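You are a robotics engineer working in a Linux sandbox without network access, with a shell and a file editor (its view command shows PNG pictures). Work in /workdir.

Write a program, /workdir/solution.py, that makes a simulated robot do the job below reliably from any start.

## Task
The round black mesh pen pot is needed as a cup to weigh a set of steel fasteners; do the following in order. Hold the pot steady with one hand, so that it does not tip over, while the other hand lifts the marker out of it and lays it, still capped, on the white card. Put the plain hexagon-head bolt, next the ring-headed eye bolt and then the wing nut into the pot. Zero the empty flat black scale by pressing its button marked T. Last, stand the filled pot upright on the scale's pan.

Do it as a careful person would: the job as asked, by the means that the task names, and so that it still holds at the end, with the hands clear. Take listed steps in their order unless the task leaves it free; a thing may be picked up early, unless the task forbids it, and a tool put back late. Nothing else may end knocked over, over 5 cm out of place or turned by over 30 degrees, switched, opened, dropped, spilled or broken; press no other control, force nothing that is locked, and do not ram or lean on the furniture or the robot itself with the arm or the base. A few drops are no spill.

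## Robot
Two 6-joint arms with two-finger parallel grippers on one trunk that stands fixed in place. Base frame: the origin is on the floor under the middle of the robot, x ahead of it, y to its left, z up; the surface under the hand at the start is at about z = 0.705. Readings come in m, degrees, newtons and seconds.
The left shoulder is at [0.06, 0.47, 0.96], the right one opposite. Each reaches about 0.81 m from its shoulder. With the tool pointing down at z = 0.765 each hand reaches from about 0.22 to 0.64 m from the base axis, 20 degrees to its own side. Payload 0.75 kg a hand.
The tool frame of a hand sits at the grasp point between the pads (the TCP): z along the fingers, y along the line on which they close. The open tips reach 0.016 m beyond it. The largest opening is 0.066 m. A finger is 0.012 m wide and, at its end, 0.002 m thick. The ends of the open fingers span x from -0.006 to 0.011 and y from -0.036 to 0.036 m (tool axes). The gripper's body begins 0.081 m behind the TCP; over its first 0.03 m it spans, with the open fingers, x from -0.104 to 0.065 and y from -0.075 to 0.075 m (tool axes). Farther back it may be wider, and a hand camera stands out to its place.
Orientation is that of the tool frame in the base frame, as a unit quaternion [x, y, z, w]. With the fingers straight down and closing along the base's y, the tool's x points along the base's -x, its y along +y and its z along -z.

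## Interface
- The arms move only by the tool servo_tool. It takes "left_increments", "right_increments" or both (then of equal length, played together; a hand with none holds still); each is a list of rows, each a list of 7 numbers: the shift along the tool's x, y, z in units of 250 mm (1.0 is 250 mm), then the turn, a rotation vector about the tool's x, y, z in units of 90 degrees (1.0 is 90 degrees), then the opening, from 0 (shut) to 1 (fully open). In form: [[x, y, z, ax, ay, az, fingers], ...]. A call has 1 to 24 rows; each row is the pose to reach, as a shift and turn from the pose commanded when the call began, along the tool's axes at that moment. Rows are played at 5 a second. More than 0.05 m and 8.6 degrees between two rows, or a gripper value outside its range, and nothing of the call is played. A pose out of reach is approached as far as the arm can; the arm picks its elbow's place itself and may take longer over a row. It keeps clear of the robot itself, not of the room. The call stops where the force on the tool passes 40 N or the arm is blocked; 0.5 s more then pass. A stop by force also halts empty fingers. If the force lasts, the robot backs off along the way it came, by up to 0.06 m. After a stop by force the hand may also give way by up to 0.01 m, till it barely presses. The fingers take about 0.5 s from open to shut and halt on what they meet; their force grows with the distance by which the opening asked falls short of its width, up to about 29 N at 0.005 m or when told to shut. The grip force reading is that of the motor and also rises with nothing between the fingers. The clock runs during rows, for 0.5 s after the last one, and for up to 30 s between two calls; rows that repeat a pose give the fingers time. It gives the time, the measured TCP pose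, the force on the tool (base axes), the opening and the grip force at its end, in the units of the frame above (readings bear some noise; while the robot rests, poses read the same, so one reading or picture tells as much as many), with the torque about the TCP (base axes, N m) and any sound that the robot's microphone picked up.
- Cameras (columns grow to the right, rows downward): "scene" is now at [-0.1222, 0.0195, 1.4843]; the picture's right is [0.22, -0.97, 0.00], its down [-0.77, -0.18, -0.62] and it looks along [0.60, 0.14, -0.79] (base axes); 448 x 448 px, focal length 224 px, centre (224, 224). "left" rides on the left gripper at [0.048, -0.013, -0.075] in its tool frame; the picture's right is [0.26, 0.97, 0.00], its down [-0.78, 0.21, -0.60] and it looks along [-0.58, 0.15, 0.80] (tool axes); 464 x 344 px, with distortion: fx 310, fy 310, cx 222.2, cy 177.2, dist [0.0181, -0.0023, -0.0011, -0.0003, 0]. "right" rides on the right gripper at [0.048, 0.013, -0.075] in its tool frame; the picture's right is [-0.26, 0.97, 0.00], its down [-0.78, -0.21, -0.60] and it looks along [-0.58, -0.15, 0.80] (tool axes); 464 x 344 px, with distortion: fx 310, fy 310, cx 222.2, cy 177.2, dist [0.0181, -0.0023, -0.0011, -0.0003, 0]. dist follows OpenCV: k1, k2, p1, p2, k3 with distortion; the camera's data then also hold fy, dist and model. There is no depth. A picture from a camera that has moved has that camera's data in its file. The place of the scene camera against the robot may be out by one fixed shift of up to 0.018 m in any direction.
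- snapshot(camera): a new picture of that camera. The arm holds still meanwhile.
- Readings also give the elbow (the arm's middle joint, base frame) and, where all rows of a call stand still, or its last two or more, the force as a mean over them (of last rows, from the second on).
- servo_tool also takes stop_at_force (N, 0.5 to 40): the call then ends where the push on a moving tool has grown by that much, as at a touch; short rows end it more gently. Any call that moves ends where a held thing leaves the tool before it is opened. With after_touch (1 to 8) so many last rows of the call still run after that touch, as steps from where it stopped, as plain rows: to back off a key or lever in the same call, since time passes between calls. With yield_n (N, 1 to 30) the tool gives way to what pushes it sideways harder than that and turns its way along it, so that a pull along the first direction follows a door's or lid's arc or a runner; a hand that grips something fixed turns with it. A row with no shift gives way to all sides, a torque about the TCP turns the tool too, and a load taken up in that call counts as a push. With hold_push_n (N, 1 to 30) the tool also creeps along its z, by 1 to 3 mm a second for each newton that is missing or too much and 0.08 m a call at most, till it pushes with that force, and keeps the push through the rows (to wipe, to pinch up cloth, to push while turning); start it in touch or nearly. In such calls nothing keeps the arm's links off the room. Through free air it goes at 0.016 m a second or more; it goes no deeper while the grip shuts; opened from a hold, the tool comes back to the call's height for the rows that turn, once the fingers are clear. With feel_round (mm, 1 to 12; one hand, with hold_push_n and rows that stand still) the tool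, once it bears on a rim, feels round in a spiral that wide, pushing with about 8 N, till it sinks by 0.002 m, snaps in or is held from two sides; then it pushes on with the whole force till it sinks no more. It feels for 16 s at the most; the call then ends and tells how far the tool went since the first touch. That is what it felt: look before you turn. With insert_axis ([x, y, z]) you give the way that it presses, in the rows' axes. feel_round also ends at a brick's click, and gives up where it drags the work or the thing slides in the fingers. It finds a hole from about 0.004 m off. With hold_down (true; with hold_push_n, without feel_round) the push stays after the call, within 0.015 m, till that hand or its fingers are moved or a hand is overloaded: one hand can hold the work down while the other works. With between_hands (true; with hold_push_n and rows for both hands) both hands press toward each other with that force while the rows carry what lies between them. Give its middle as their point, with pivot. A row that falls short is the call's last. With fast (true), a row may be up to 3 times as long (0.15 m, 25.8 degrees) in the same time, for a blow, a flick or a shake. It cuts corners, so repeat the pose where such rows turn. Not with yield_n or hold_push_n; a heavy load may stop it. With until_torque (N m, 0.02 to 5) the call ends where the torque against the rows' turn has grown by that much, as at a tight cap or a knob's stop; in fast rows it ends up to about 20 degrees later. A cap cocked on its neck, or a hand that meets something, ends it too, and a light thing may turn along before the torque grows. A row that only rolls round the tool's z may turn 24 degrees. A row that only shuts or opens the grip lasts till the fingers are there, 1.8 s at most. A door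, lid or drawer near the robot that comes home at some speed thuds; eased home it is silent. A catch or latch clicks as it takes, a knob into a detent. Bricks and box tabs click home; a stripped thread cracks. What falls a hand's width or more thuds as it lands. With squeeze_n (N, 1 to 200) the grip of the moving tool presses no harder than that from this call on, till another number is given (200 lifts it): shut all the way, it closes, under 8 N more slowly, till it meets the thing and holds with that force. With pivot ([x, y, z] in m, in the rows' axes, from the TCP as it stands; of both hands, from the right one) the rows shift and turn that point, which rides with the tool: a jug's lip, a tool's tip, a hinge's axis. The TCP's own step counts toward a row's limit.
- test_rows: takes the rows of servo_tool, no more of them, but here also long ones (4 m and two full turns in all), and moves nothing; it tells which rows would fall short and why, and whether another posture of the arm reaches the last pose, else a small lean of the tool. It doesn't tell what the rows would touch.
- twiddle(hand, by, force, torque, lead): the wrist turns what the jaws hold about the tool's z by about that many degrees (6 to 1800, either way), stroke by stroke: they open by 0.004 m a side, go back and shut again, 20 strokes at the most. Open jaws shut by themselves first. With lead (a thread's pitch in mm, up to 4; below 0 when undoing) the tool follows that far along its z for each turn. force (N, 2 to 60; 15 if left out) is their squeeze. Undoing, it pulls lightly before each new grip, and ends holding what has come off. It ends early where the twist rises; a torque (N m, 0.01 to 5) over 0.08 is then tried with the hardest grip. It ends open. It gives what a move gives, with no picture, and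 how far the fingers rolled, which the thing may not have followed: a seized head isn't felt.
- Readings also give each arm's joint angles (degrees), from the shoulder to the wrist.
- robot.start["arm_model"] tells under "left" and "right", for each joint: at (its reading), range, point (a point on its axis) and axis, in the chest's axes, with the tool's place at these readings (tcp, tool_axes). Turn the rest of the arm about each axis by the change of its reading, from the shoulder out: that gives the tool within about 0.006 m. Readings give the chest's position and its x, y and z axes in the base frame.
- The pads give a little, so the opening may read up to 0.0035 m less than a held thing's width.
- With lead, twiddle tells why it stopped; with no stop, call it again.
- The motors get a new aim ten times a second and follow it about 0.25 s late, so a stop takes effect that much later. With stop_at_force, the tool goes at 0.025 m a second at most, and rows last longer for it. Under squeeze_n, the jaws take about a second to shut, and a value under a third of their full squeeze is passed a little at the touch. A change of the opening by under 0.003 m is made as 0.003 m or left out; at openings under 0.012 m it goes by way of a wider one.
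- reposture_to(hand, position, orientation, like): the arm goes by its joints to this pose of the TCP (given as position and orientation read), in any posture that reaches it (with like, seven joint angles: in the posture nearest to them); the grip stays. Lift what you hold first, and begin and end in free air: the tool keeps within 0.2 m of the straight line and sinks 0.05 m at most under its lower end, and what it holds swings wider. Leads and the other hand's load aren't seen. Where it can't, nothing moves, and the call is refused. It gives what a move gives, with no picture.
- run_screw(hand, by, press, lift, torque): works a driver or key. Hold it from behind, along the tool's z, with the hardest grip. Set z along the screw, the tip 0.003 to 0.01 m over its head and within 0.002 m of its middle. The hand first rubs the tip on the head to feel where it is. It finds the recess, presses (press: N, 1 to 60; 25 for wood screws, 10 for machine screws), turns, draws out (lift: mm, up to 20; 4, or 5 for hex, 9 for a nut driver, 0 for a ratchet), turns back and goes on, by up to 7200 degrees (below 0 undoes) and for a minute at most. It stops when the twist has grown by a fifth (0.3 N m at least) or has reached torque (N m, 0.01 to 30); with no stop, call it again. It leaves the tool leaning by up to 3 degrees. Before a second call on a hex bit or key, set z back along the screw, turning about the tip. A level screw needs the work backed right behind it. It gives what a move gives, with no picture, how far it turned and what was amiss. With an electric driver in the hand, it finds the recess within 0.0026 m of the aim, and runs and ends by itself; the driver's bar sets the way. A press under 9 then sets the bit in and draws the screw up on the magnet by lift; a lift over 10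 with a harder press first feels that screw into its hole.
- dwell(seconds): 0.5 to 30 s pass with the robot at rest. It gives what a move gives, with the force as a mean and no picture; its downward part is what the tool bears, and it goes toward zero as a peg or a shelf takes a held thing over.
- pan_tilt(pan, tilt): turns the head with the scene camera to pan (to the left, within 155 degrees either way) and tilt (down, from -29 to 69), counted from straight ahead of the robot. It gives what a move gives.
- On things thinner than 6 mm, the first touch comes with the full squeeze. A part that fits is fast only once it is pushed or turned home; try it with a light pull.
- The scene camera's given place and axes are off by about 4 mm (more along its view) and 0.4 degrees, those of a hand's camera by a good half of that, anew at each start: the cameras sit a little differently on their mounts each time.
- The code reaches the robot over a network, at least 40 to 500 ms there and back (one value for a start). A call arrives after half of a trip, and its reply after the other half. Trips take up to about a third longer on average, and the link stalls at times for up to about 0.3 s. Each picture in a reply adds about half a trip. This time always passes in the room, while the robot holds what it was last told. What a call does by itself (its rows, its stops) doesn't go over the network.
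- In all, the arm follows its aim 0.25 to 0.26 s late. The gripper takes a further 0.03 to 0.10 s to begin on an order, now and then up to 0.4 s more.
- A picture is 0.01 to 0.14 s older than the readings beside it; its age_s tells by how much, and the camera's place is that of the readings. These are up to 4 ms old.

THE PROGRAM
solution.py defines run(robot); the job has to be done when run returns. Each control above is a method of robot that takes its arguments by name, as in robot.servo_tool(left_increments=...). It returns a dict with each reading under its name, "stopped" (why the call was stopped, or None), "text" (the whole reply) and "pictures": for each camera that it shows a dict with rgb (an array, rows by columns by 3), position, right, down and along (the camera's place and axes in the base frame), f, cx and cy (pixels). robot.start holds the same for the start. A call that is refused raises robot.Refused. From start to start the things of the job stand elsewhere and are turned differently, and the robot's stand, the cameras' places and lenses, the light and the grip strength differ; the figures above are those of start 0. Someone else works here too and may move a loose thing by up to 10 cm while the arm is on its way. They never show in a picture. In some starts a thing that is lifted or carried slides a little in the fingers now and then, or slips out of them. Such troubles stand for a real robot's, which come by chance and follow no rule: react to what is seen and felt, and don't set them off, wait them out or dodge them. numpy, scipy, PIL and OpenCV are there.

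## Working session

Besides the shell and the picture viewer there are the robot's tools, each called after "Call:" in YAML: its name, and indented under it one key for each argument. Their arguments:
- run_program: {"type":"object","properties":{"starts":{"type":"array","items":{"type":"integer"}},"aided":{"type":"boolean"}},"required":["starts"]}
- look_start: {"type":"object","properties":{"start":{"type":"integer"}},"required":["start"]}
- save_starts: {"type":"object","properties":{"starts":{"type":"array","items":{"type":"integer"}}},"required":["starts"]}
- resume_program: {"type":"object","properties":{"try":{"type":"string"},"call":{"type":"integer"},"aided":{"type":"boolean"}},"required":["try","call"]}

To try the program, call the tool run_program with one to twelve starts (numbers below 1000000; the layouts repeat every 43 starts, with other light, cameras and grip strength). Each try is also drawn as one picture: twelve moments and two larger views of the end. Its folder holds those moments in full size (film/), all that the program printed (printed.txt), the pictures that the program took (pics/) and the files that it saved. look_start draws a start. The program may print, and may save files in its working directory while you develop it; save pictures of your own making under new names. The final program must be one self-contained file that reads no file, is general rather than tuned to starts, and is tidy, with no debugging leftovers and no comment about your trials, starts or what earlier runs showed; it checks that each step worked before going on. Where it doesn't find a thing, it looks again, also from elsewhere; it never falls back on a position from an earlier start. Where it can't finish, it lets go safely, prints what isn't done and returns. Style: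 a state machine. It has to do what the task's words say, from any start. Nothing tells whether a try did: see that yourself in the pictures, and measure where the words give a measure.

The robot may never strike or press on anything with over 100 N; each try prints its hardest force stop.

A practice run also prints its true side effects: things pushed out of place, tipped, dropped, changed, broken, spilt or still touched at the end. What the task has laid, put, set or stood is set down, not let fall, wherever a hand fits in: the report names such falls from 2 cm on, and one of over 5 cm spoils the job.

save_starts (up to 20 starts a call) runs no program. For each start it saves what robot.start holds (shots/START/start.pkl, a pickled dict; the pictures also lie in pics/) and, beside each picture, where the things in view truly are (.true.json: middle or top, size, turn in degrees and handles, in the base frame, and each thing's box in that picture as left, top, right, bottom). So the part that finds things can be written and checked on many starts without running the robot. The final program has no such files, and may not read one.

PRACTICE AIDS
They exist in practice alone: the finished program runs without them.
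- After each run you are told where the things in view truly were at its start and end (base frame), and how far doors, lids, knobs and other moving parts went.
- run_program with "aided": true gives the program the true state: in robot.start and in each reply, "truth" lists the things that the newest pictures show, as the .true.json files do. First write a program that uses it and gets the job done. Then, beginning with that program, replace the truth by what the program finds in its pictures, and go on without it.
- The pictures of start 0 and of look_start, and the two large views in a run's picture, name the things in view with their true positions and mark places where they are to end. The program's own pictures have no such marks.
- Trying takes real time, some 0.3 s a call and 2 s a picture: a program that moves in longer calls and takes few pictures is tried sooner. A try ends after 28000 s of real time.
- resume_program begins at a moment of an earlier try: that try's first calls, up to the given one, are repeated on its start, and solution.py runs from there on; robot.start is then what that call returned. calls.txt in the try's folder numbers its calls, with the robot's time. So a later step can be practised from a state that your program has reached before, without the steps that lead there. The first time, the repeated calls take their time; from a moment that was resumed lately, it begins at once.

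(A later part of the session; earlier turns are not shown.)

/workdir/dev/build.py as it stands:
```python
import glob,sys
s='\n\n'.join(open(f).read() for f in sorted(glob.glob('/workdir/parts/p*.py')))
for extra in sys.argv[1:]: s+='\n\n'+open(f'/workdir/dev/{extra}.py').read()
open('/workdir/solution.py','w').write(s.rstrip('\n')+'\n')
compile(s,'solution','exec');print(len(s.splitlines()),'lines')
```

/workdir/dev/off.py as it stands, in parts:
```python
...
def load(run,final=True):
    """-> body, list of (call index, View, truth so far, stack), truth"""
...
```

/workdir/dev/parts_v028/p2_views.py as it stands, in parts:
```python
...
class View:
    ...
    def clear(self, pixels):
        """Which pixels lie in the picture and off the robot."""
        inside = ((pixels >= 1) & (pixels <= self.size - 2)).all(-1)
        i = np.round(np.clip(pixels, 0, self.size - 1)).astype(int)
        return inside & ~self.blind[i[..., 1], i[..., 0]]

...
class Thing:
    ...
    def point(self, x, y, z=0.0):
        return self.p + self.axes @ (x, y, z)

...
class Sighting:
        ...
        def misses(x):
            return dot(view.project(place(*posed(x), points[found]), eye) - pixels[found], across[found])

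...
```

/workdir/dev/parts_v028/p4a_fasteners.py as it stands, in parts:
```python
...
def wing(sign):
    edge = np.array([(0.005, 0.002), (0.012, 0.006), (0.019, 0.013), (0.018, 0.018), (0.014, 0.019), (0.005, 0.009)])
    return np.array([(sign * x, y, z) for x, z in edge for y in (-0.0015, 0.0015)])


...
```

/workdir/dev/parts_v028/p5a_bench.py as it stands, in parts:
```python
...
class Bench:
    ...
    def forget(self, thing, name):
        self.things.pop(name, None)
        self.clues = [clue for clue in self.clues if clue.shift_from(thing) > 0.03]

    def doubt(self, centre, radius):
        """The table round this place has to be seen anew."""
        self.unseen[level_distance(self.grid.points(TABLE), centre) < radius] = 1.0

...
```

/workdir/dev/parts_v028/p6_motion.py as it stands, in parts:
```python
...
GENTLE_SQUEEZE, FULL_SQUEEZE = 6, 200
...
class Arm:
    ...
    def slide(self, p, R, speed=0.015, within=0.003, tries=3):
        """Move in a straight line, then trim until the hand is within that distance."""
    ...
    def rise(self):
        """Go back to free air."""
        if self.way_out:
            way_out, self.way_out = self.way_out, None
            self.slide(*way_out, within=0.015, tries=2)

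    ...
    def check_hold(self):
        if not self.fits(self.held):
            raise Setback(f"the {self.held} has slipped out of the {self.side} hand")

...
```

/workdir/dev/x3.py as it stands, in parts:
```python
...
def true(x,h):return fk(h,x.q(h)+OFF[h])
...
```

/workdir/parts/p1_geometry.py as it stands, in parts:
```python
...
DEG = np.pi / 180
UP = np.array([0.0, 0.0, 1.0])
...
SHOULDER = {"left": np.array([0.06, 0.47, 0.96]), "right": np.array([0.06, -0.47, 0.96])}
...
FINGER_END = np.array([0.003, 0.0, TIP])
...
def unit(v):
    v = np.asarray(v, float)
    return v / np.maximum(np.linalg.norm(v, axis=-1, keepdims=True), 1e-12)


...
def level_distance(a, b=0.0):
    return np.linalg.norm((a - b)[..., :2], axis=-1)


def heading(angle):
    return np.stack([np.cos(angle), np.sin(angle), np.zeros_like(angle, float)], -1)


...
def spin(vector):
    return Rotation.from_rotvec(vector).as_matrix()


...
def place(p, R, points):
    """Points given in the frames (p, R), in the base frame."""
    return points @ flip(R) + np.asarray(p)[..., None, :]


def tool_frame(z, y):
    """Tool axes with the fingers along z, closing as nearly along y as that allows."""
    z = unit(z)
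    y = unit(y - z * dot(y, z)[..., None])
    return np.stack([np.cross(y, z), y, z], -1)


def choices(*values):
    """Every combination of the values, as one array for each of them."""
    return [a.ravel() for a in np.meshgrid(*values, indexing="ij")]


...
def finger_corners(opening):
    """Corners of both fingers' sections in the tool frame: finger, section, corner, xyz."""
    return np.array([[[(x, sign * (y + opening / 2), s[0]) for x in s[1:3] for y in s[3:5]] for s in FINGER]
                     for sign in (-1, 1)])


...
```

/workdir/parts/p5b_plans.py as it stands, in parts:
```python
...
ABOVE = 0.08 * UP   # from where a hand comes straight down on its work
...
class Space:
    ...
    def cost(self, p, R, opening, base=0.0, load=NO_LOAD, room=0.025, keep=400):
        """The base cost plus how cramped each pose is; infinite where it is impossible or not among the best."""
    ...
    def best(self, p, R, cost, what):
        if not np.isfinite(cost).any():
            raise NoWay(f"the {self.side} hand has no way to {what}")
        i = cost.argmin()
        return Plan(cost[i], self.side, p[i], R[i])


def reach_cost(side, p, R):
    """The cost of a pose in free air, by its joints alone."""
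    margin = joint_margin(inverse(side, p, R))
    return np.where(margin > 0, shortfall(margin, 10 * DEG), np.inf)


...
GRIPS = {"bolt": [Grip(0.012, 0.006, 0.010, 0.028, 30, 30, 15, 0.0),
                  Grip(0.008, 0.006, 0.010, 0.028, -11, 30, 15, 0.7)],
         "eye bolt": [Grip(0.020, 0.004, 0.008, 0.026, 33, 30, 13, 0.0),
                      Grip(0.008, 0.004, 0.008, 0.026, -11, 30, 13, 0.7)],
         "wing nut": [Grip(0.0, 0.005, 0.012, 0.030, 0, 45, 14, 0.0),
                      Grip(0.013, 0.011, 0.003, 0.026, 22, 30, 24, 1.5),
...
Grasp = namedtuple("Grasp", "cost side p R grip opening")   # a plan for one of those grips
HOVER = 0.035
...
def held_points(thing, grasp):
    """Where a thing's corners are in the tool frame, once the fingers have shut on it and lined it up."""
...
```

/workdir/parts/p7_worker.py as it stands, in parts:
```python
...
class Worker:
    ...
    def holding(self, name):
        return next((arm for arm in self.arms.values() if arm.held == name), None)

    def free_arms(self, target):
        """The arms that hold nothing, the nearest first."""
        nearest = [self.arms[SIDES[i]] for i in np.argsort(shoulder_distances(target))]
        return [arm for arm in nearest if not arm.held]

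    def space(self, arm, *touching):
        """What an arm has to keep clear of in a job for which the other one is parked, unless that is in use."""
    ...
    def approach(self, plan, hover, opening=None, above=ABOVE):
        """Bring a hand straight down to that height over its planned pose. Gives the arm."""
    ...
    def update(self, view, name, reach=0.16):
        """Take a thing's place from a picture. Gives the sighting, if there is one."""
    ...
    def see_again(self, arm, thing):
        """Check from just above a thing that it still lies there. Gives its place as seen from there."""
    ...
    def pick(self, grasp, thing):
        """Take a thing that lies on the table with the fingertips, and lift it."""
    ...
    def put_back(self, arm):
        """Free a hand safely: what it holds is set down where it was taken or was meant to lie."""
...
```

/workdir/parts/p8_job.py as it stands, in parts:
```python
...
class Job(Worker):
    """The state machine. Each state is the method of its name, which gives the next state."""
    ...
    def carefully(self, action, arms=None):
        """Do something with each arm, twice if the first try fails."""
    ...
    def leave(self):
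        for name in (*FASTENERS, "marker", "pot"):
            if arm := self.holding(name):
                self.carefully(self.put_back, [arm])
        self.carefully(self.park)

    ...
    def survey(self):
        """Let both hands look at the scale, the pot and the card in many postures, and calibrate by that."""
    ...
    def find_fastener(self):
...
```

View /workdir/dev/s.png

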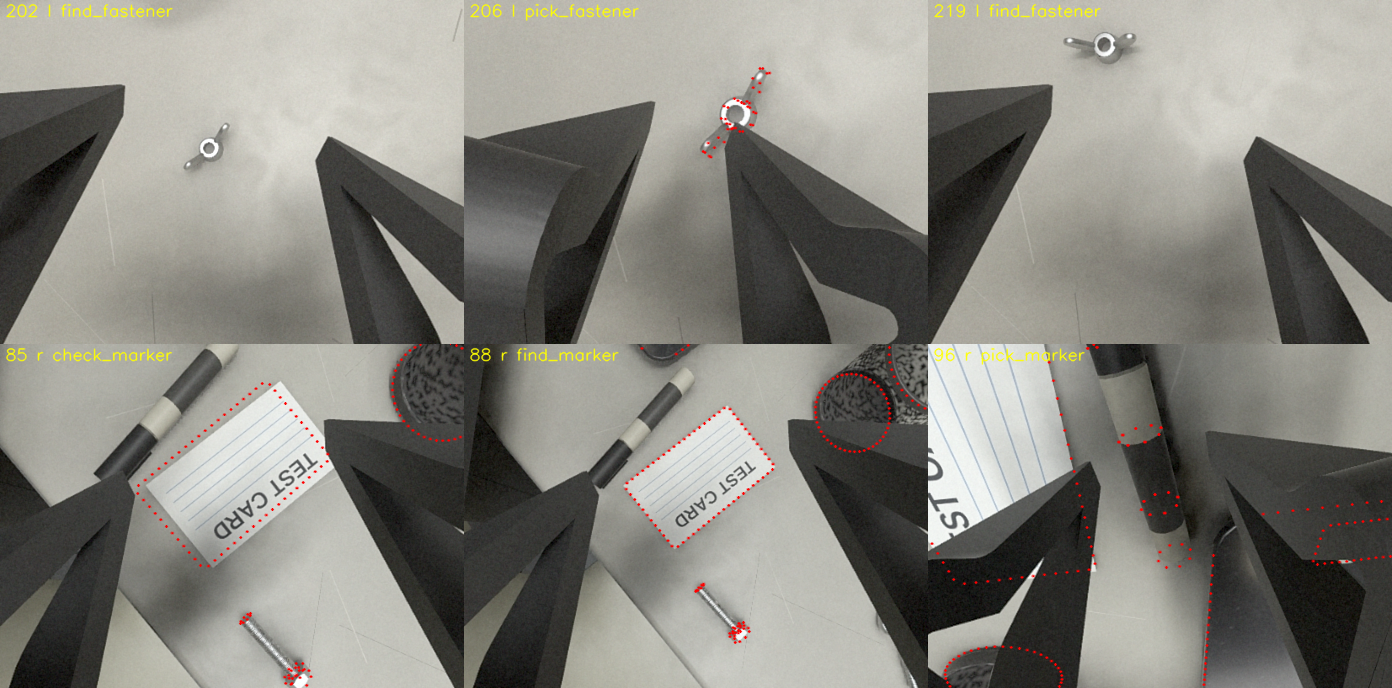

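```bash
cd /workdir/dev; cat > wing2.py <<'E'
# dev hook: compare wing nut grips under injected errors
import random,json
def _plan(self,thing,kind,rng):
    arm=self.free_arms(thing.p)[0];space=self.space(arm,thing.name,'table')
    sk=rng.choice((0,10,20,20,30));pitch,roll,skew,facing=choices(np.array([-33,-22,22,33]),np.array([-24,24])*(.5 if kind=='H' else 1),np.array([-1,1])*(sk+15*(kind=='H')),(-1,1))
    along=heading(thing.yaw+skew*DEG)
    R=spin(roll[:,None]*DEG*along)@tool_frame(-np.cos(pitch*DEG)[:,None]*UP-np.sin(pitch*DEG)[:,None]*along,facing[:,None]*np.cross(UP,along))
    low=lambda w:-place(np.zeros(3),R,finger_corners(w)[:,0].reshape(-1,3)-FINGER_END)[...,2].min(-1)
    grip={'H':GRIPS['wing nut'][0],'T':GRIPS['wing nut'][1]}.get(kind,GRIPS['wing nut'][1]._replace(height=.013))
    eh=low(grip.thickness) if kind in 'HT' else np.maximum(low(grip.thickness)+.006,low(grip.opening)+.002)
    p=thing.point(0,0,grip.height)+np.outer(np.sign(pitch)*grip.spot,heading(thing.yaw))+((eh-grip.height)/R[:,2,2])[:,None]*R[...,2]-R@FINGER_END
    rad=unit((thing.p-SHOULDER[arm.side])*(1,1,0))
    base=np.array([rng.random() for _ in p])-2*R[...,2]@rad+reach_cost(arm.side,p+ABOVE,R)
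    c=space.cost(p,R,grip.opening,base);space.best(p,R,c,'grip');i=c.argmin()
    ys=unit(R[i,:,1]*(1,1,0))*np.sign(R[i,2,1]);al=-np.sign(pitch[i])*along[i]
    return Grasp(c[i],arm.side,p[i],R[i],grip,grip.opening),al,ys,int(abs(pitch[i])),int(np.sign(heading(thing.yaw)@ys*-np.sign(pitch[i]))*abs(skew[i]))
def _air(self,grasp,thing,err,squeezes):
    arm=self.approach(grasp,HOVER,grasp.opening);p=grasp.p+self.see_again(arm,thing)-thing.p+err
    arm.slide(p,grasp.R,speed=.008,within=.002);arm.grip(thing.name,squeezes);arm.load=held_points(thing,grasp);self.bench.forget(thing,thing.name);arm.rise();arm.check_hold()
def _wing(self):
    self.survey();name='wing nut';self.steps=[name];rng=random.Random(int(1e6*self.body.cameras['left'].errors[0]));out=[];T=self.body.robot.truth;sa=self.see_again;home=None
    for k in range(16):
        kind='TAGH'[(k+rng.randrange(4)*0)%4];rec=None
        try:
            self.alarms.clear();self.misses.clear();self.find_fastener();thing=self.things[name];home=thing.p if home is None else home
            if thing.form!=name:print('tipped');break
            g,al,ys,pi,sk=_plan(self,thing,kind,rng);arm=self.arms[g.side];e=[rng.uniform(-5,5),rng.uniform(-6,6),rng.uniform(-2,2)];err=1e-3*(e[0]*al+e[1]*ys)
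            rec=dict(kind=kind,pitch=pi,skew=sk,e=e,d=float(level_distance(thing.p,SHOULDER[g.side])),c0=T[name]['centre']);self.lost_at[name]=thing.p
            if kind in 'HT':
                self.see_again=lambda a,t:sa(a,t)+err
                try:self.pick(g,thing)
                finally:self.see_again=sa
            else:_air(self,g,thing,err+1e-3*e[2]*UP,(FULL_SQUEEZE,) if kind=='A' else (GENTLE_SQUEEZE,FULL_SQUEEZE))
            rec['w']=1e3*arm.width;out.append(rec);rec=None
            p,R=arm.rest;sh=home-place(p,R,arm.load).mean(0);sh[2]=0;arm.rest=p+sh*min(1,.015/np.linalg.norm(sh)),R
            self.put_back(arm);self.bench.doubt(thing.p,.1)
        except (Setback,IndexError) as x:
            if rec and 'not seen' not in str(x):rec.update(w=0,why=str(x)[:60],c1=T[name]['centre']);out.append(rec)
            self.carefully(self.recover)
            if self.holding(name):self.carefully(self.put_back,[self.holding(name)])
    json.dump(out,open('wing.json','w'));print(' '.join(r['kind']+('%.0f'%r['w'] if r['w'] else 'X') for r in out))
    self.leave()
Job.run=_wing
E
cd ..; python3 dev/build.py wing2 harness; cd dev; python3 - <<'E'
import pickle,json,glob,numpy as np
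for n in range(43):
    T={}
    for f in glob.glob(f'../shots/{n}/pics/*.true.json'):
        for t in json.load(open(f))['things']:T[t['name']]=t
    if 'wing nut' in T:
        c=np.array(T['wing nut']['centre'][:2]);print(n,'%.2f'%min(np.linalg.norm(c-(.06,.47)),np.linalg.norm(c-(.06,-.47))),'%.2f'%np.linalg.norm(c-T['pen pot']['centre'][:2]),end=' | ');w=T['wing nut']
print(w)
E
```

```text
2462 lines
0 0.56 0.10 | 1 0.62 0.12 | 2 0.69 0.18 | 3 0.61 0.13 | 4 0.63 0.18 | 5 0.67 0.18 | 6 0.64 0.10 | 7 0.54 0.14 | 9 0.64 0.09 | 10 0.68 0.19 | 11 0.58 0.21 | 12 0.65 0.16 | 13 0.55 0.18 | 14 0.58 0.21 | 15 0.62 0.11 | 17 0.55 0.29 | 18 0.63 0.11 | 19 0.50 0.22 | 20 0.54 0.15 | 21 0.62 0.09 | 23 0.65 0.14 | 24 0.66 0.17 | 25 0.69 0.28 | 26 0.51 0.16 | 27 0.66 0.10 | 28 0.63 0.10 | 29 0.69 0.20 | 30 0.59 0.09 | 31 0.56 0.11 | 32 0.47 0.18 | 33 0.63 0.16 | 34 0.68 0.24 | 35 0.49 0.21 | 36 0.58 0.11 | 37 0.52 0.10 | 38 0.63 0.10 | 39 0.62 0.13 | 40 0.65 0.19 | 42 0.62 0.19 | {'name': 'wing nut', 'centre': [0.624, 0.206, 0.715], 'size': [0.038, 0.012, 0.019], 'yaw': 32.0, 'tilt': 0, 'foot_top_z': [0.705, 0.724], 'box': [210, 176, 219, 192]}
```

Call:
run_program:
  starts: [11,13,14,17,20,35,4,42,40,33]
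  aided: true

```text
start 11: the program ran to its end; ended at 748 s after 413 calls; force stops 0; side effects: none; picture: runs/031_start11/film.png
truly, at the start (base frame, m): pen pot middle [0.495, 0.071, 0.754], turned -45.0 degrees; marker middle [0.487, 0.063, 0.768], turned -135.0 degrees; test card middle [0.38, -0.03, 0.706], turned 45.0 degrees; bolt middle [0.577, -0.198, 0.714], turned 66.0 degrees; eye bolt middle [0.542, -0.012, 0.709], turned 15.0 degrees; wing nut middle [0.602, 0.253, 0.715], turned 39.0 degrees; parts scale pan top [0.324, 0.225, 0.723], turned -45.0 degrees; marker cap middle [0.473, 0.049, 0.816], turned -135.0 degrees; parts scale middle [0.311, 0.212, 0.714], turned -45.0 degrees; laptop enter key middle [0.482, 0.497, 0.738], slid to -0.0 (shut 0.0, open 0.002); laptop middle [0.385, 0.553, 0.725], turned -42.0 degrees; laptop space key middle [0.355, 0.561, 0.738], slid to -0.0 (shut 0.0, open 0.002)
truly, at the end (base frame, m): pen pot middle [0.495, 0.071, 0.754], turned -45.0 degrees; test card middle [0.38, -0.03, 0.706], turned 45.0 degrees; eye bolt middle [0.542, -0.012, 0.709], turned 15.0 degrees; wing nut middle [0.587, 0.227, 0.71], turned -44.0 degrees; parts scale pan top [0.324, 0.225, 0.723], turned -45.0 degrees; laptop space key middle [0.355, 0.561, 0.738], slid to -0.0 (shut 0.0, open 0.002); laptop middle [0.385, 0.553, 0.725], turned -42.0 degrees; laptop enter key middle [0.482, 0.497, 0.738], slid to -0.0 (shut 0.0, open 0.002); laptop lid middle [0.533, 0.671, 0.872], turned to 110.2 degrees (shut 0.0, open 110.0); parts scale middle [0.311, 0.212, 0.714], turned -45.0 degrees
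truly, parts that move: laptop enter key slides from 0 (shut) to 2 (open) mm: -0 at the start, -0 to -0 on the way, -0 at the end; laptop space key slides from 0 (shut) to 2 (open) mm: -0 at the start, -0 to -0 on the way, -0 at the end; laptop lid turns from 0 (shut) to 110 (open) degrees: 110.2 at the start, 110.2 to 110.2 on the way, 110.2 at the end; parts scale tare button slides from 0 (shut) to 2 (open) mm: -0 at the start, -0 to -0 on the way, -0 at the end; scanner power key slides from 0 (shut) to 2 (open) mm: -0 at the start, -0 to -0 on the way, -0 at the end; scanner scan key slides from 0 (shut) to 2 (open) mm: -0 at the start, -0 to -0 on the way, -0 at the end; battery latch turns from 0 (shut) to 90 (open) degrees: 0 at the start, 0 to 0 on the way, 0 at the end; laptop escape key slides from 0 (shut) to 2 (open) mm: -0 at the start, -0 to -0 on the way, -0 at the end
tipped
T2 A2 G2 H12 T2 G2 H12 T2 A2 G2 H2 TX AX
calls 414 pics 57 cpu 63 moves 0

start 13: the program ran to its end; ended at 934 s after 520 calls; force stops 0; side effects: none; picture: runs/031_start13/film.png
truly, at the start (base frame, m): pen pot middle [0.495, 0.071, 0.754], turned -45.0 degrees; marker middle [0.487, 0.063, 0.768], turned -135.0 degrees; test card middle [0.398, 0.018, 0.706], turned 140.0 degrees; bolt middle [0.523, -0.242, 0.714], turned -39.0 degrees; eye bolt middle [0.603, -0.104, 0.709], turned 101.0 degrees; wing nut middle [0.562, 0.234, 0.715], turned -157.0 degrees; parts scale tare button middle [0.289, 0.112, 0.724], slid to -0.0 (shut 0.0, open 0.002); parts scale pan top [0.324, 0.225, 0.723], turned -45.0 degrees; marker cap middle [0.473, 0.049, 0.816], turned -135.0 degrees; parts scale middle [0.311, 0.212, 0.714], turned -45.0 degrees
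truly, at the end (base frame, m): pen pot middle [0.495, 0.071, 0.754], turned -45.0 degrees; test card middle [0.398, 0.018, 0.706], turned 140.0 degrees; bolt middle [0.523, -0.242, 0.714], turned -39.0 degrees; eye bolt middle [0.603, -0.104, 0.709], turned 101.0 degrees; wing nut middle [0.571, 0.239, 0.715], turned -142.0 degrees; parts scale pan top [0.324, 0.225, 0.723], turned -45.0 degrees; laptop space key middle [0.355, 0.561, 0.738], slid to -0.0 (shut 0.0, open 0.002); laptop middle [0.386, 0.553, 0.725], turned -42.0 degrees; laptop lid middle [0.533, 0.671, 0.872], turned to 110.2 degrees (shut 0.0, open 110.0); parts scale middle [0.311, 0.212, 0.714], turned -45.0 degrees
truly, parts that move: parts scale tare button slides from 0 (shut) to 2 (open) mm: -0 at the start, -0 to -0 on the way, -0 at the end; laptop space key slides from 0 (shut) to 2 (open) mm: -0 at the start, -0 to -0 on the way, -0 at the end; laptop lid turns from 0 (shut) to 110 (open) degrees: 110.2 at the start, 110.2 to 110.2 on the way, 110.2 at the end; scanner power key slides from 0 (shut) to 2 (open) mm: -0 at the start, -0 to -0 on the way, -0 at the end; scanner scan key slides from 0 (shut) to 2 (open) mm: -0 at the start, -0 to -0 on the way, -0 at the end; battery latch turns from 0 (shut) to 90 (open) degrees: 0 at the start, 0 to 0 on the way, 0 at the end; laptop enter key slides from 0 (shut) to 2 (open) mm: -0 at the start, -0 to -0 on the way, -0 at the end; laptop power key slides from 0 (shut) to 2 (open) mm: -0 at the start, -0 to -0 on the way, -0 at the end
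T2 A2 G2 H2 T2 A2 G2 H12 T2 A2 G2 H14 T2 A2 G2 H2
calls 521 pics 62 cpu 64 moves 0

start 14: the program ran to its end; ended at 973 s after 541 calls; force stops 0; side effects: none; picture: runs/031_start14/film.png
truly, at the start (base frame, m): pen pot middle [0.495, 0.071, 0.754], turned -45.0 degrees; marker middle [0.487, 0.063, 0.768], turned -135.0 degrees; test card middle [0.308, -0.038, 0.706], turned 153.0 degrees; bolt middle [0.51, -0.009, 0.714], turned -139.0 degrees; eye bolt middle [0.588, -0.081, 0.709], turned -13.0 degrees; wing nut middle [0.602, 0.25, 0.715], turned -95.0 degrees; parts scale pan top [0.324, 0.225, 0.723], turned -45.0 degrees; parts scale middle [0.311, 0.212, 0.714], turned -45.0 degrees; scanner power key middle [0.713, -0.08, 0.775], slid to -0.0 (shut 0.0, open 0.002)
truly, at the end (base frame, m): pen pot middle [0.495, 0.071, 0.754], turned -45.0 degrees; test card middle [0.308, -0.038, 0.706], turned 153.0 degrees; eye bolt middle [0.588, -0.081, 0.709], turned -13.0 degrees; wing nut middle [0.604, 0.249, 0.715], turned -148.0 degrees; parts scale pan top [0.324, 0.225, 0.723], turned -45.0 degrees; laptop space key middle [0.355, 0.561, 0.738], slid to -0.0 (shut 0.0, open 0.002); laptop middle [0.386, 0.553, 0.725], turned -42.0 degrees; laptop lid middle [0.533, 0.671, 0.872], turned to 110.2 degrees (shut 0.0, open 110.0); parts scale middle [0.311, 0.212, 0.714], turned -45.0 degrees
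truly, parts that move: scanner power key slides from 0 (shut) to 2 (open) mm: -0 at the start, -0 to -0 on the way, -0 at the end; laptop space key slides from 0 (shut) to 2 (open) mm: -0 at the start, -0 to -0 on the way, -0 at the end; laptop enter key slides from 0 (shut) to 2 (open) mm: -0 at the start, -0 to -0 on the way, -0 at the end; laptop lid turns from 0 (shut) to 110 (open) degrees: 110.2 at the start, 110.2 to 110.2 on the way, 110.2 at the end; parts scale tare button slides from 0 (shut) to 2 (open) mm: -0 at the start, -0 to -0 on the way, -0 at the end; scanner scan key slides from 0 (shut) to 2 (open) mm: -0 at the start, -0 to -0 on the way, -0 at the end; battery latch turns from 0 (shut) to 90 (open) degrees: 0 at the start, 0 to 0 on the way, 0 at the end; laptop power key slides from 0 (shut) to 2 (open) mm: -0 at the start, -0 to -0 on the way, -0 at the end
T2 A2 G2 H13 T2 A2 G2 H14 T2 A2 G2 H13 T2 A2 G2 H13
calls 542 pics 69 cpu 71 moves 0

start 17: the program ran to its end; ended at 249 s after 106 calls; force stops 0; side effects: none; picture: runs/031_start17/film.png
truly, at the start (base frame, m): pen pot middle [0.495, 0.071, 0.754], turned -45.0 degrees; marker middle [0.487, 0.063, 0.768], turned -135.0 degrees; test card middle [0.337, -0.063, 0.706], turned -34.0 degrees; bolt middle [0.419, -0.188, 0.714], turned -31.0 degrees; eye bolt middle [0.563, -0.161, 0.709], turned -27.0 degrees; wing nut middle [0.598, 0.337, 0.715], turned -97.0 degrees; parts scale pan top [0.324, 0.225, 0.723], turned -45.0 degrees; marker cap middle [0.473, 0.049, 0.816], turned -135.0 degrees; parts scale middle [0.311, 0.212, 0.714], turned -45.0 degrees; laptop enter key middle [0.482, 0.497, 0.738], slid to -0.0 (shut 0.0, open 0.002);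 laptop middle [0.385, 0.553, 0.725], turned -42.0 degrees; laptop space key middle [0.355, 0.561, 0.738], slid to -0.0 (shut 0.0, open 0.002); scanner power key middle [0.714, -0.08, 0.775], slid to -0.0 (shut 0.0, open 0.002)
truly, at the end (base frame, m): pen pot middle [0.495, 0.071, 0.754], turned -45.0 degrees; test card middle [0.337, -0.063, 0.706], turned -34.0 degrees; bolt middle [0.419, -0.188, 0.714], turned -31.0 degrees; eye bolt middle [0.563, -0.161, 0.709], turned -27.0 degrees; wing nut middle [0.588, 0.341, 0.71], turned -37.0 degrees; parts scale pan top [0.324, 0.225, 0.723], turned -45.0 degrees; laptop space key middle [0.355, 0.561, 0.738], slid to -0.0 (shut 0.0, open 0.002); laptop middle [0.385, 0.553, 0.725], turned -42.0 degrees; laptop enter key middle [0.482, 0.497, 0.738], slid to -0.0 (shut 0.0, open 0.002); laptop lid middle [0.533, 0.671, 0.872], turned to 110.2 degrees (shut 0.0, open 110.0); parts scale middle [0.311, 0.212, 0.714], turned -45.0 degrees
truly, parts that move: laptop enter key slides from 0 (shut) to 2 (open) mm: -0 at the start, -0 to -0 on the way, -0 at the end; laptop space key slides from 0 (shut) to 2 (open) mm: -0 at the start, -0 to -0 on the way, -0 at the end; scanner power key slides from 0 (shut) to 2 (open) mm: -0 at the start, -0 to -0 on the way, -0 at the end; laptop lid turns from 0 (shut) to 110 (open) degrees: 110.2 at the start, 110.2 to 110.2 on the way, 110.2 at the end; parts scale tare button slides from 0 (shut) to 2 (open) mm: -0 at the start, -0 to -0 on the way, -0 at the end; scanner scan key slides from 0 (shut) to 2 (open) mm: -0 at the start, -0 to -0 on the way, -0 at the end; battery latch turns from 0 (shut) to 90 (open) degrees: 0 at the start, 0 to 0 on the way, 0 at the end;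 laptop power key slides from 0 (shut) to 2 (open) mm: -0 at the start, -0 to -0 on the way, -0 at the end
tipped
T2 A2
calls 107 pics 22 cpu 36 moves 0

start 20: the program ran to its end; ended at 912 s after 438 calls; force stops 0; side effects: none; picture: runs/031_start20/film.png
truly, at the start (base frame, m): pen pot middle [0.495, 0.071, 0.754], turned -45.0 degrees; marker middle [0.487, 0.063, 0.768], turned -135.0 degrees; test card middle [0.296, -0.064, 0.706], turned 74.0 degrees; bolt middle [0.485, -0.051, 0.714], turned -13.0 degrees; eye bolt middle [0.59, -0.144, 0.709], turned -92.0 degrees; wing nut middle [0.537, 0.21, 0.715], turned 168.0 degrees; parts scale pan top [0.324, 0.225, 0.723], turned -45.0 degrees; marker cap middle [0.473, 0.049, 0.816], turned -135.0 degrees; parts scale middle [0.311, 0.212, 0.714], turned -45.0 degrees; laptop enter key middle [0.483, 0.496, 0.738], slid to -0.0 (shut 0.0, open 0.002); laptop middle [0.386, 0.553, 0.725], turned -42.0 degrees; laptop space key middle [0.355, 0.561, 0.738], slid to -0.0 (shut 0.0, open 0.002); scanner power key middle [0.713, -0.08, 0.775], slid to -0.0 (shut 0.0, open 0.002); laptop lid middle [0.533, 0.671, 0.872], turned to 110.2 degrees (shut 0.0, open 110.0)
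truly, at the end (base frame, m): pen pot middle [0.495, 0.071, 0.754], turned -45.0 degrees; marker middle [0.487, 0.063, 0.768], turned -135.0 degrees; test card middle [0.296, -0.064, 0.706], turned 74.0 degrees; wing nut middle [0.537, 0.213, 0.715], turned 123.0 degrees; parts scale pan top [0.324, 0.225, 0.723], turned -45.0 degrees; laptop space key middle [0.355, 0.561, 0.738], slid to -0.0 (shut 0.0, open 0.002); laptop middle [0.386, 0.553, 0.725], turned -42.0 degrees; laptop lid middle [0.533, 0.671, 0.872], turned to 110.2 degrees (shut 0.0, open 110.0); parts scale middle [0.311, 0.212, 0.714], turned -45.0 degrees
truly, parts that move: laptop enter key slides from 0 (shut) to 2 (open) mm: -0 at the start, -0 to -0 on the way, -0 at the end; laptop space key slides from 0 (shut) to 2 (open) mm: -0 at the start, -0 to -0 on the way, -0 at the end; scanner power key slides from 0 (shut) to 2 (open) mm: -0 at the start, -0 to -0 on the way, -0 at the end; laptop lid turns from 0 (shut) to 110 (open) degrees: 110.2 at the start, 110.2 to 110.2 on the way, 110.2 at the end; parts scale tare button slides from 0 (shut) to 2 (open) mm: -0 at the start, -0 to -0 on the way, -0 at the end; scanner scan key slides from 0 (shut) to 2 (open) mm: -0 at the start, -0 to -0 on the way, -0 at the end; laptop power key slides from 0 (shut) to 2 (open) mm: -0 at the start, -0 to -0 on the way, -0 at the end; laptop escape key slides from 0 (shut) to 2 (open) mm: -0 at the start, -0 to -0 on the way, -0 at the end
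H14 TX A2 G2 H2 T2 A2 G2 H12 TX A2 G2 H14
calls 439 pics 63 cpu 69 moves 0

start 35: the program ran to its end; ended at 906 s after 522 calls; force stops 0; side effects: none; picture: runs/031_start35/film.png
truly, at the start (base frame, m): pen pot middle [0.495, 0.071, 0.754], turned -45.0 degrees; marker middle [0.487, 0.063, 0.768], turned -135.0 degrees; test card middle [0.252, -0.018, 0.706], turned 49.0 degrees; bolt middle [0.429, -0.074, 0.714], turned -174.0 degrees; eye bolt middle [0.524, -0.128, 0.709], turned 27.0 degrees; wing nut middle [0.513, 0.278, 0.715], turned -169.0 degrees; parts scale pan top [0.324, 0.225, 0.723], turned -45.0 degrees; marker cap middle [0.473, 0.049, 0.816], turned -135.0 degrees; parts scale middle [0.311, 0.212, 0.714], turned -45.0 degrees; scanner power key middle [0.713, -0.08, 0.775], slid to -0.0 (shut 0.0, open 0.002); laptop enter key middle [0.483, 0.496, 0.738], slid to -0.0 (shut 0.0, open 0.002); scanner scan key middle [0.742, -0.052, 0.775], slid to -0.0 (shut 0.0, open 0.002)
truly, at the end (base frame, m): pen pot middle [0.495, 0.071, 0.754], turned -45.0 degrees; test card middle [0.252, -0.018, 0.706], turned 49.0 degrees; eye bolt middle [0.524, -0.128, 0.709], turned 27.0 degrees; wing nut middle [0.513, 0.281, 0.715], turned -105.0 degrees; parts scale pan top [0.324, 0.225, 0.723], turned -45.0 degrees; laptop space key middle [0.355, 0.561, 0.738], slid to -0.0 (shut 0.0, open 0.002); laptop middle [0.386, 0.553, 0.725], turned -42.0 degrees; laptop enter key middle [0.483, 0.496, 0.738], slid to -0.0 (shut 0.0, open 0.002); laptop lid middle [0.533, 0.671, 0.872], turned to 110.2 degrees (shut 0.0, open 110.0); parts scale middle [0.311, 0.212, 0.714], turned -45.0 degrees
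truly, parts that move: scanner power key slides from 0 (shut) to 2 (open) mm: -0 at the start, -0 to -0 on the way, -0 at the end; laptop enter key slides from 0 (shut) to 2 (open) mm: -0 at the start, -0 to -0 on the way, -0 at the end; scanner scan key slides from 0 (shut) to 2 (open) mm: -0 at the start, -0 to -0 on the way, -0 at the end; laptop space key slides from 0 (shut) to 2 (open) mm: -0 at the start, -0 to -0 on the way, -0 at the end; laptop lid turns from 0 (shut) to 110 (open) degrees: 110.2 at the start, 110.2 to 110.2 on the way, 110.2 at the end; parts scale tare button slides from 0 (shut) to 2 (open) mm: -0 at the start, -0 to -0 on the way, -0 at the end; battery latch turns from 0 (shut) to 90 (open) degrees: 0 at the start, 0 to 0 on the way, 0 at the end; laptop power key slides from 0 (shut) to 2 (open) mm: -0 at the start, -0 to -0 on the way, -0 at the end
TX A2 G2 H12 T2 A2 G2 H2 T2 A2 G2 H14 T2 A2 G2 H13
calls 523 pics 62 cpu 64 moves 0

start 4: the program ran to its end; ended at 810 s after 444 calls; force stops 0; side effects: none; picture: runs/031_start4/film.png
truly, at the start (base frame, m): pen pot middle [0.495, 0.071, 0.754], turned -45.0 degrees; marker middle [0.487, 0.063, 0.768], turned -135.0 degrees; test card middle [0.36, 0.009, 0.706], turned 121.0 degrees; bolt middle [0.502, -0.167, 0.714], turned -59.0 degrees; eye bolt middle [0.603, -0.105, 0.709], turned -86.0 degrees; wing nut middle [0.63, 0.196, 0.715], turned -122.0 degrees; parts scale pan top [0.324, 0.225, 0.723], turned -45.0 degrees; marker cap middle [0.473, 0.049, 0.816], turned -135.0 degrees; parts scale middle [0.311, 0.212, 0.714], turned -45.0 degrees; laptop enter key middle [0.482, 0.497, 0.738], slid to -0.0 (shut 0.0, open 0.002)
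truly, at the end (base frame, m): pen pot middle [0.495, 0.071, 0.754], turned -45.0 degrees; test card middle [0.36, 0.009, 0.706], turned 121.0 degrees; bolt middle [0.502, -0.167, 0.714], turned -59.0 degrees; wing nut middle [0.647, 0.183, 0.711], turned -123.0 degrees; parts scale pan top [0.324, 0.225, 0.723], turned -45.0 degrees; laptop space key middle [0.355, 0.561, 0.738], slid to -0.0 (shut 0.0, open 0.002); laptop middle [0.385, 0.553, 0.725], turned -42.0 degrees; laptop lid middle [0.533, 0.671, 0.872], turned to 110.2 degrees (shut 0.0, open 110.0); parts scale middle [0.311, 0.212, 0.714], turned -45.0 degrees
truly, parts that move: laptop enter key slides from 0 (shut) to 2 (open) mm: -0 at the start, -0 to -0 on the way, -0 at the end; laptop space key slides from 0 (shut) to 2 (open) mm: -0 at the start, -0 to -0 on the way, -0 at the end; laptop lid turns from 0 (shut) to 110 (open) degrees: 110.2 at the start, 110.2 to 110.2 on the way, 110.2 at the end; parts scale tare button slides from 0 (shut) to 2 (open) mm: -0 at the start, -0 to -0 on the way, -0 at the end; scanner power key slides from 0 (shut) to 2 (open) mm: -0 at the start, -0 to -0 on the way, -0 at the end; scanner scan key slides from 0 (shut) to 2 (open) mm: -0 at the start, -0 to -0 on the way, -0 at the end; battery latch turns from 0 (shut) to 90 (open) degrees: 0 at the start, 0 to 0 on the way, 0 at the end; laptop power key slides from 0 (shut) to 2 (open) mm: -0 at the start, -0 to -0 on the way, -0 at the end
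tipped
T2 A2 G2 H12 TX A2 G2 H2 T2 A2 G2 H12 T2 AX
calls 445 pics 59 cpu 60 moves 0

start 42: the program ran to its end; ended at 939 s after 502 calls; force stops 0; side effects: none; picture: runs/031_start42/film.png
truly, at the start (base frame, m): pen pot middle [0.495, 0.071, 0.754], turned -45.0 degrees; marker middle [0.487, 0.063, 0.768], turned -135.0 degrees; test card middle [0.407, -0.031, 0.706], turned 31.0 degrees; bolt middle [0.611, -0.178, 0.714], turned -58.0 degrees; eye bolt middle [0.489, -0.148, 0.709], turned -178.0 degrees; wing nut middle [0.624, 0.206, 0.715], turned 32.0 degrees; parts scale pan top [0.324, 0.225, 0.723], turned -45.0 degrees; marker cap middle [0.473, 0.049, 0.816], turned -135.0 degrees; parts scale middle [0.311, 0.212, 0.714], turned -45.0 degrees; scanner power key middle [0.713, -0.08, 0.775], slid to -0.0 (shut 0.0, open 0.002)
truly, at the end (base frame, m): pen pot middle [0.495, 0.071, 0.754], turned -45.0 degrees; test card middle [0.407, -0.031, 0.706], turned 31.0 degrees; eye bolt middle [0.489, -0.148, 0.709], turned -178.0 degrees; wing nut middle [0.64, 0.212, 0.71], turned 7.0 degrees; parts scale pan top [0.324, 0.225, 0.723], turned -45.0 degrees; laptop space key middle [0.355, 0.561, 0.738], slid to -0.0 (shut 0.0, open 0.002); laptop middle [0.386, 0.553, 0.725], turned -42.0 degrees; laptop lid middle [0.533, 0.671, 0.872], turned to 110.2 degrees (shut 0.0, open 110.0); parts scale middle [0.311, 0.212, 0.714], turned -45.0 degrees
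truly, parts that move: scanner power key slides from 0 (shut) to 2 (open) mm: -0 at the start, -0 to -0 on the way, -0 at the end; laptop space key slides from 0 (shut) to 2 (open) mm: -0 at the start, -0 to -0 on the way, -0 at the end; laptop enter key slides from 0 (shut) to 2 (open) mm: -0 at the start, -0 to -0 on the way, -0 at the end; laptop lid turns from 0 (shut) to 110 (open) degrees: 110.2 at the start, 110.2 to 110.2 on the way, 110.2 at the end; parts scale tare button slides from 0 (shut) to 2 (open) mm: -0 at the start, -0 to -0 on the way, -0 at the end; scanner scan key slides from 0 (shut) to 2 (open) mm: -0 at the start, -0 to -0 on the way, -0 at the end; battery latch turns from 0 (shut) to 90 (open) degrees: 0 at the start, 0 to 0 on the way, 0 at the end; laptop escape key slides from 0 (shut) to 2 (open) mm: -0 at the start, -0 to -0 on the way, -0 at the end
tipped
T2 A2 G2 H11 T2 A2 G2 H2 T2 A2 G2 H12 T2 A2 GX
calls 503 pics 60 cpu 64 moves 0

start 40: the program ran to its end; ended at 415 s after 176 calls; force stops 0; side effects: none; picture: runs/031_start40/film.png
truly, at the start (base frame, m): pen pot middle [0.495, 0.071, 0.754], turned -45.0 degrees; marker middle [0.487, 0.063, 0.768], turned -135.0 degrees; test card middle [0.375, -0.05, 0.706], turned 111.0 degrees; bolt middle [0.54, -0.136, 0.714], turned 60.0 degrees; eye bolt middle [0.589, -0.18, 0.709], turned -167.0 degrees; wing nut middle [0.644, 0.182, 0.715], turned -68.0 degrees; parts scale pan top [0.324, 0.225, 0.723], turned -45.0 degrees; marker cap middle [0.473, 0.049, 0.816], turned -135.0 degrees; parts scale middle [0.311, 0.212, 0.714], turned -45.0 degrees
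truly, at the end (base frame, m): pen pot middle [0.495, 0.071, 0.754], turned -45.0 degrees; test card middle [0.375, -0.05, 0.706], turned 111.0 degrees; bolt middle [0.54, -0.136, 0.714], turned 60.0 degrees; eye bolt middle [0.589, -0.18, 0.709], turned -167.0 degrees; wing nut middle [0.634, 0.196, 0.71], turned 94.0 degrees; parts scale pan top [0.324, 0.225, 0.723], turned -45.0 degrees; laptop space key middle [0.355, 0.561, 0.738], slid to -0.0 (shut 0.0, open 0.002); laptop middle [0.386, 0.553, 0.725], turned -42.0 degrees; laptop lid middle [0.533, 0.671, 0.872], turned to 110.2 degrees (shut 0.0, open 110.0); parts scale middle [0.311, 0.212, 0.714], turned -45.0 degrees
truly, parts that move: laptop space key slides from 0 (shut) to 2 (open) mm: -0 at the start, -0 to -0 on the way, -0 at the end; laptop enter key slides from 0 (shut) to 2 (open) mm: -0 at the start, -0 to -0 on the way, -0 at the end; laptop lid turns from 0 (shut) to 110 (open) degrees: 110.2 at the start, 110.2 to 110.2 on the way, 110.2 at the end; parts scale tare button slides from 0 (shut) to 2 (open) mm: -0 at the start, -0 to -0 on the way, -0 at the end; scanner power key slides from 0 (shut) to 2 (open) mm: -0 at the start, -0 to -0 on the way, -0 at the end; scanner scan key slides from 0 (shut) to 2 (open) mm: -0 at the start, -0 to -0 on the way, -0 at the end; battery latch turns from 0 (shut) to 90 (open) degrees: 0 at the start, 0 to 0 on the way, 0 at the end; laptop power key slides from 0 (shut) to 2 (open) mm: -0 at the start, -0 to -0 on the way, -0 at the end
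tipped
T2 A2 GX HX TX
calls 177 pics 35 cpu 47 moves 0

start 33: the program ran to its end; ended at 964 s after 504 calls; force stops 0; side effects: none; picture: runs/031_start33/film.png
truly, at the start (base frame, m): pen pot middle [0.45, 0.05, 0.754], turned -90.0 degrees; marker middle [0.439, 0.05, 0.768], turned -180.0 degrees; test card middle [0.255, 0.103, 0.706], turned -123.0 degrees; eye bolt middle [0.484, -0.049, 0.709], turned 62.0 degrees; wing nut middle [0.593, 0.126, 0.715], turned -79.0 degrees; parts scale pan top [0.438, 0.28, 0.723], turned -90.0 degrees; marker cap middle [0.419, 0.05, 0.816], turned -180.0 degrees; scanner power key middle [0.498, -0.211, 0.775], slid to -0.0 (shut 0.0, open 0.002); parts scale middle [0.42, 0.28, 0.714], turned -90.0 degrees; scanner scan key middle [0.538, -0.211, 0.775], slid to -0.0 (shut 0.0, open 0.002); battery latch middle [0.705, -0.206, 0.811], turned to 0.0 degrees (shut 0.0, open 90.0); red scanner panel middle [0.62, -0.251, 0.755], turned -90.0 degrees
truly, at the end (base frame, m): pen pot middle [0.45, 0.05, 0.754], turned -90.0 degrees; test card middle [0.255, 0.103, 0.706], turned -123.0 degrees; eye bolt middle [0.484, -0.049, 0.709], turned 62.0 degrees; wing nut middle [0.598, 0.116, 0.711], turned -37.0 degrees; parts scale pan top [0.438, 0.28, 0.723], turned -90.0 degrees; parts scale middle [0.42, 0.28, 0.714], turned -90.0 degrees; scanner power key middle [0.498, -0.211, 0.775], slid to -0.0 (shut 0.0, open 0.002); lens shutter middle [0.607, -0.376, 0.742], slid to 0.0 (shut 0.0, open 0.034)
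truly, parts that move: scanner power key slides from 0 (shut) to 2 (open) mm: -0 at the start, -0 to -0 on the way, -0 at the end; scanner scan key slides from 0 (shut) to 2 (open) mm: -0 at the start, -0 to -0 on the way, -0 at the end; battery latch turns from 0 (shut) to 90 (open) degrees: 0 at the start, 0 to 0 on the way, 0 at the end; parts scale tare button slides from 0 (shut) to 2 (open) mm: -0 at the start, -0 to -0 on the way, -0 at the end; laptop space key slides from 0 (shut) to 2 (open) mm: -0 at the start, -0 to -0 on the way, -0 at the end; laptop lid turns from 0 (shut) to 110 (open) degrees: 110.2 at the start, 110.2 to 110.2 on the way, 110.2 at the end; laptop enter key slides from 0 (shut) to 2 (open) mm: -0 at the start, -0 to -0 on the way, -0 at the end; lens shutter slides from 0 (shut) to 34 (open) mm: 0 at the start, 0 to 0 on the way, 0 at the end
T2 A2 G2 H12 T2 A2 G2 H12 T2 A2 H12 T2 A2 G2 HX
calls 505 pics 65 cpu 63 moves 0
```

```bash
cd /workdir/dev; cat > t55.py <<'E'
import json,glob,sys,numpy as np,collections
R=[dict(r,run=f.split('/')[3]) for b in sys.argv[1:] for f in sorted(glob.glob(f'/workdir/runs/{b}_*/wing.json')) for r in json.load(open(f))]
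for k in sorted({r['kind'] for r in R}):
    X=[r for r in R if r['kind']==k];print(k,len(X),'fail',sum(r['w']==0 for r in X))
    for r in X:
        if not r['w']:print('   ',r['run'],'pitch',r['pitch'],'skew',r['skew'],'e',np.round(r['e'],1),'d %.2f'%r['d'],'moved %.0f'%(1e3*np.linalg.norm(np.subtract(r['c1'],r['c0'])[:2])),'z',r['c1'][2],r['why'][9:])
E
python3 t55.py 031
```

```text
A 32 fail 2
    031_start11 pitch 33 skew 10 e [-3.9 -1.3  0.9] d 0.62 moved 41 z 0.71 arm has stopped: stopped in row 7 (left hand): the 
    031_start4 pitch 22 skew -20 e [-4.1 -4.1 -0.7] d 0.64 moved 13 z 0.711 hand did not get hold of the wing nut
G 29 fail 2
    031_start40 pitch 22 skew 0 e [-3.6 -5.8  1.7] d 0.66 moved 6 z 0.715 hand did not get hold of the wing nut
    031_start42 pitch 22 skew 20 e [ 5.   2.3 -1.9] d 0.64 moved 20 z 0.71 hand did not get hold of the wing nut
H 30 fail 2
    031_start33 pitch 22 skew 45 e [ 2.8 -5.9  0.9] d 0.64 moved 9 z 0.711 hand did not get hold of the wing nut
    031_start40 pitch 33 skew 35 e [-0.8 -4.8  1.6] d 0.66 moved 50 z 0.716 arm has stopped: stopped in row 8 (left hand): the 
T 34 fail 6
    031_start11 pitch 22 skew 20 e [-5.  -1.6  1.1] d 0.62 moved 5 z 0.715 hand did not get hold of the wing nut
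    031_start20 pitch 22 skew -20 e [-4.2 -4.   0.2] d 0.55 moved 14 z 0.715 hand did not get hold of the wing nut
    031_start20 pitch 22 skew 20 e [ 0.3 -5.9 -0.1] d 0.54 moved 15 z 0.715 hand did not get hold of the wing nut
    031_start35 pitch 33 skew -20 e [-4.9  4.5 -0.8] d 0.49 moved 13 z 0.715 hand did not get hold of the wing nut
    031_start4 pitch 22 skew -20 e [-3.1 -4.4  0.5] d 0.63 moved 17 z 0.715 hand did not get hold of the wing nut
    031_start40 pitch 33 skew -20 e [-0.7  3.5  0.5] d 0.61 moved 21 z 0.71 hand did not get hold of the wing nut
```

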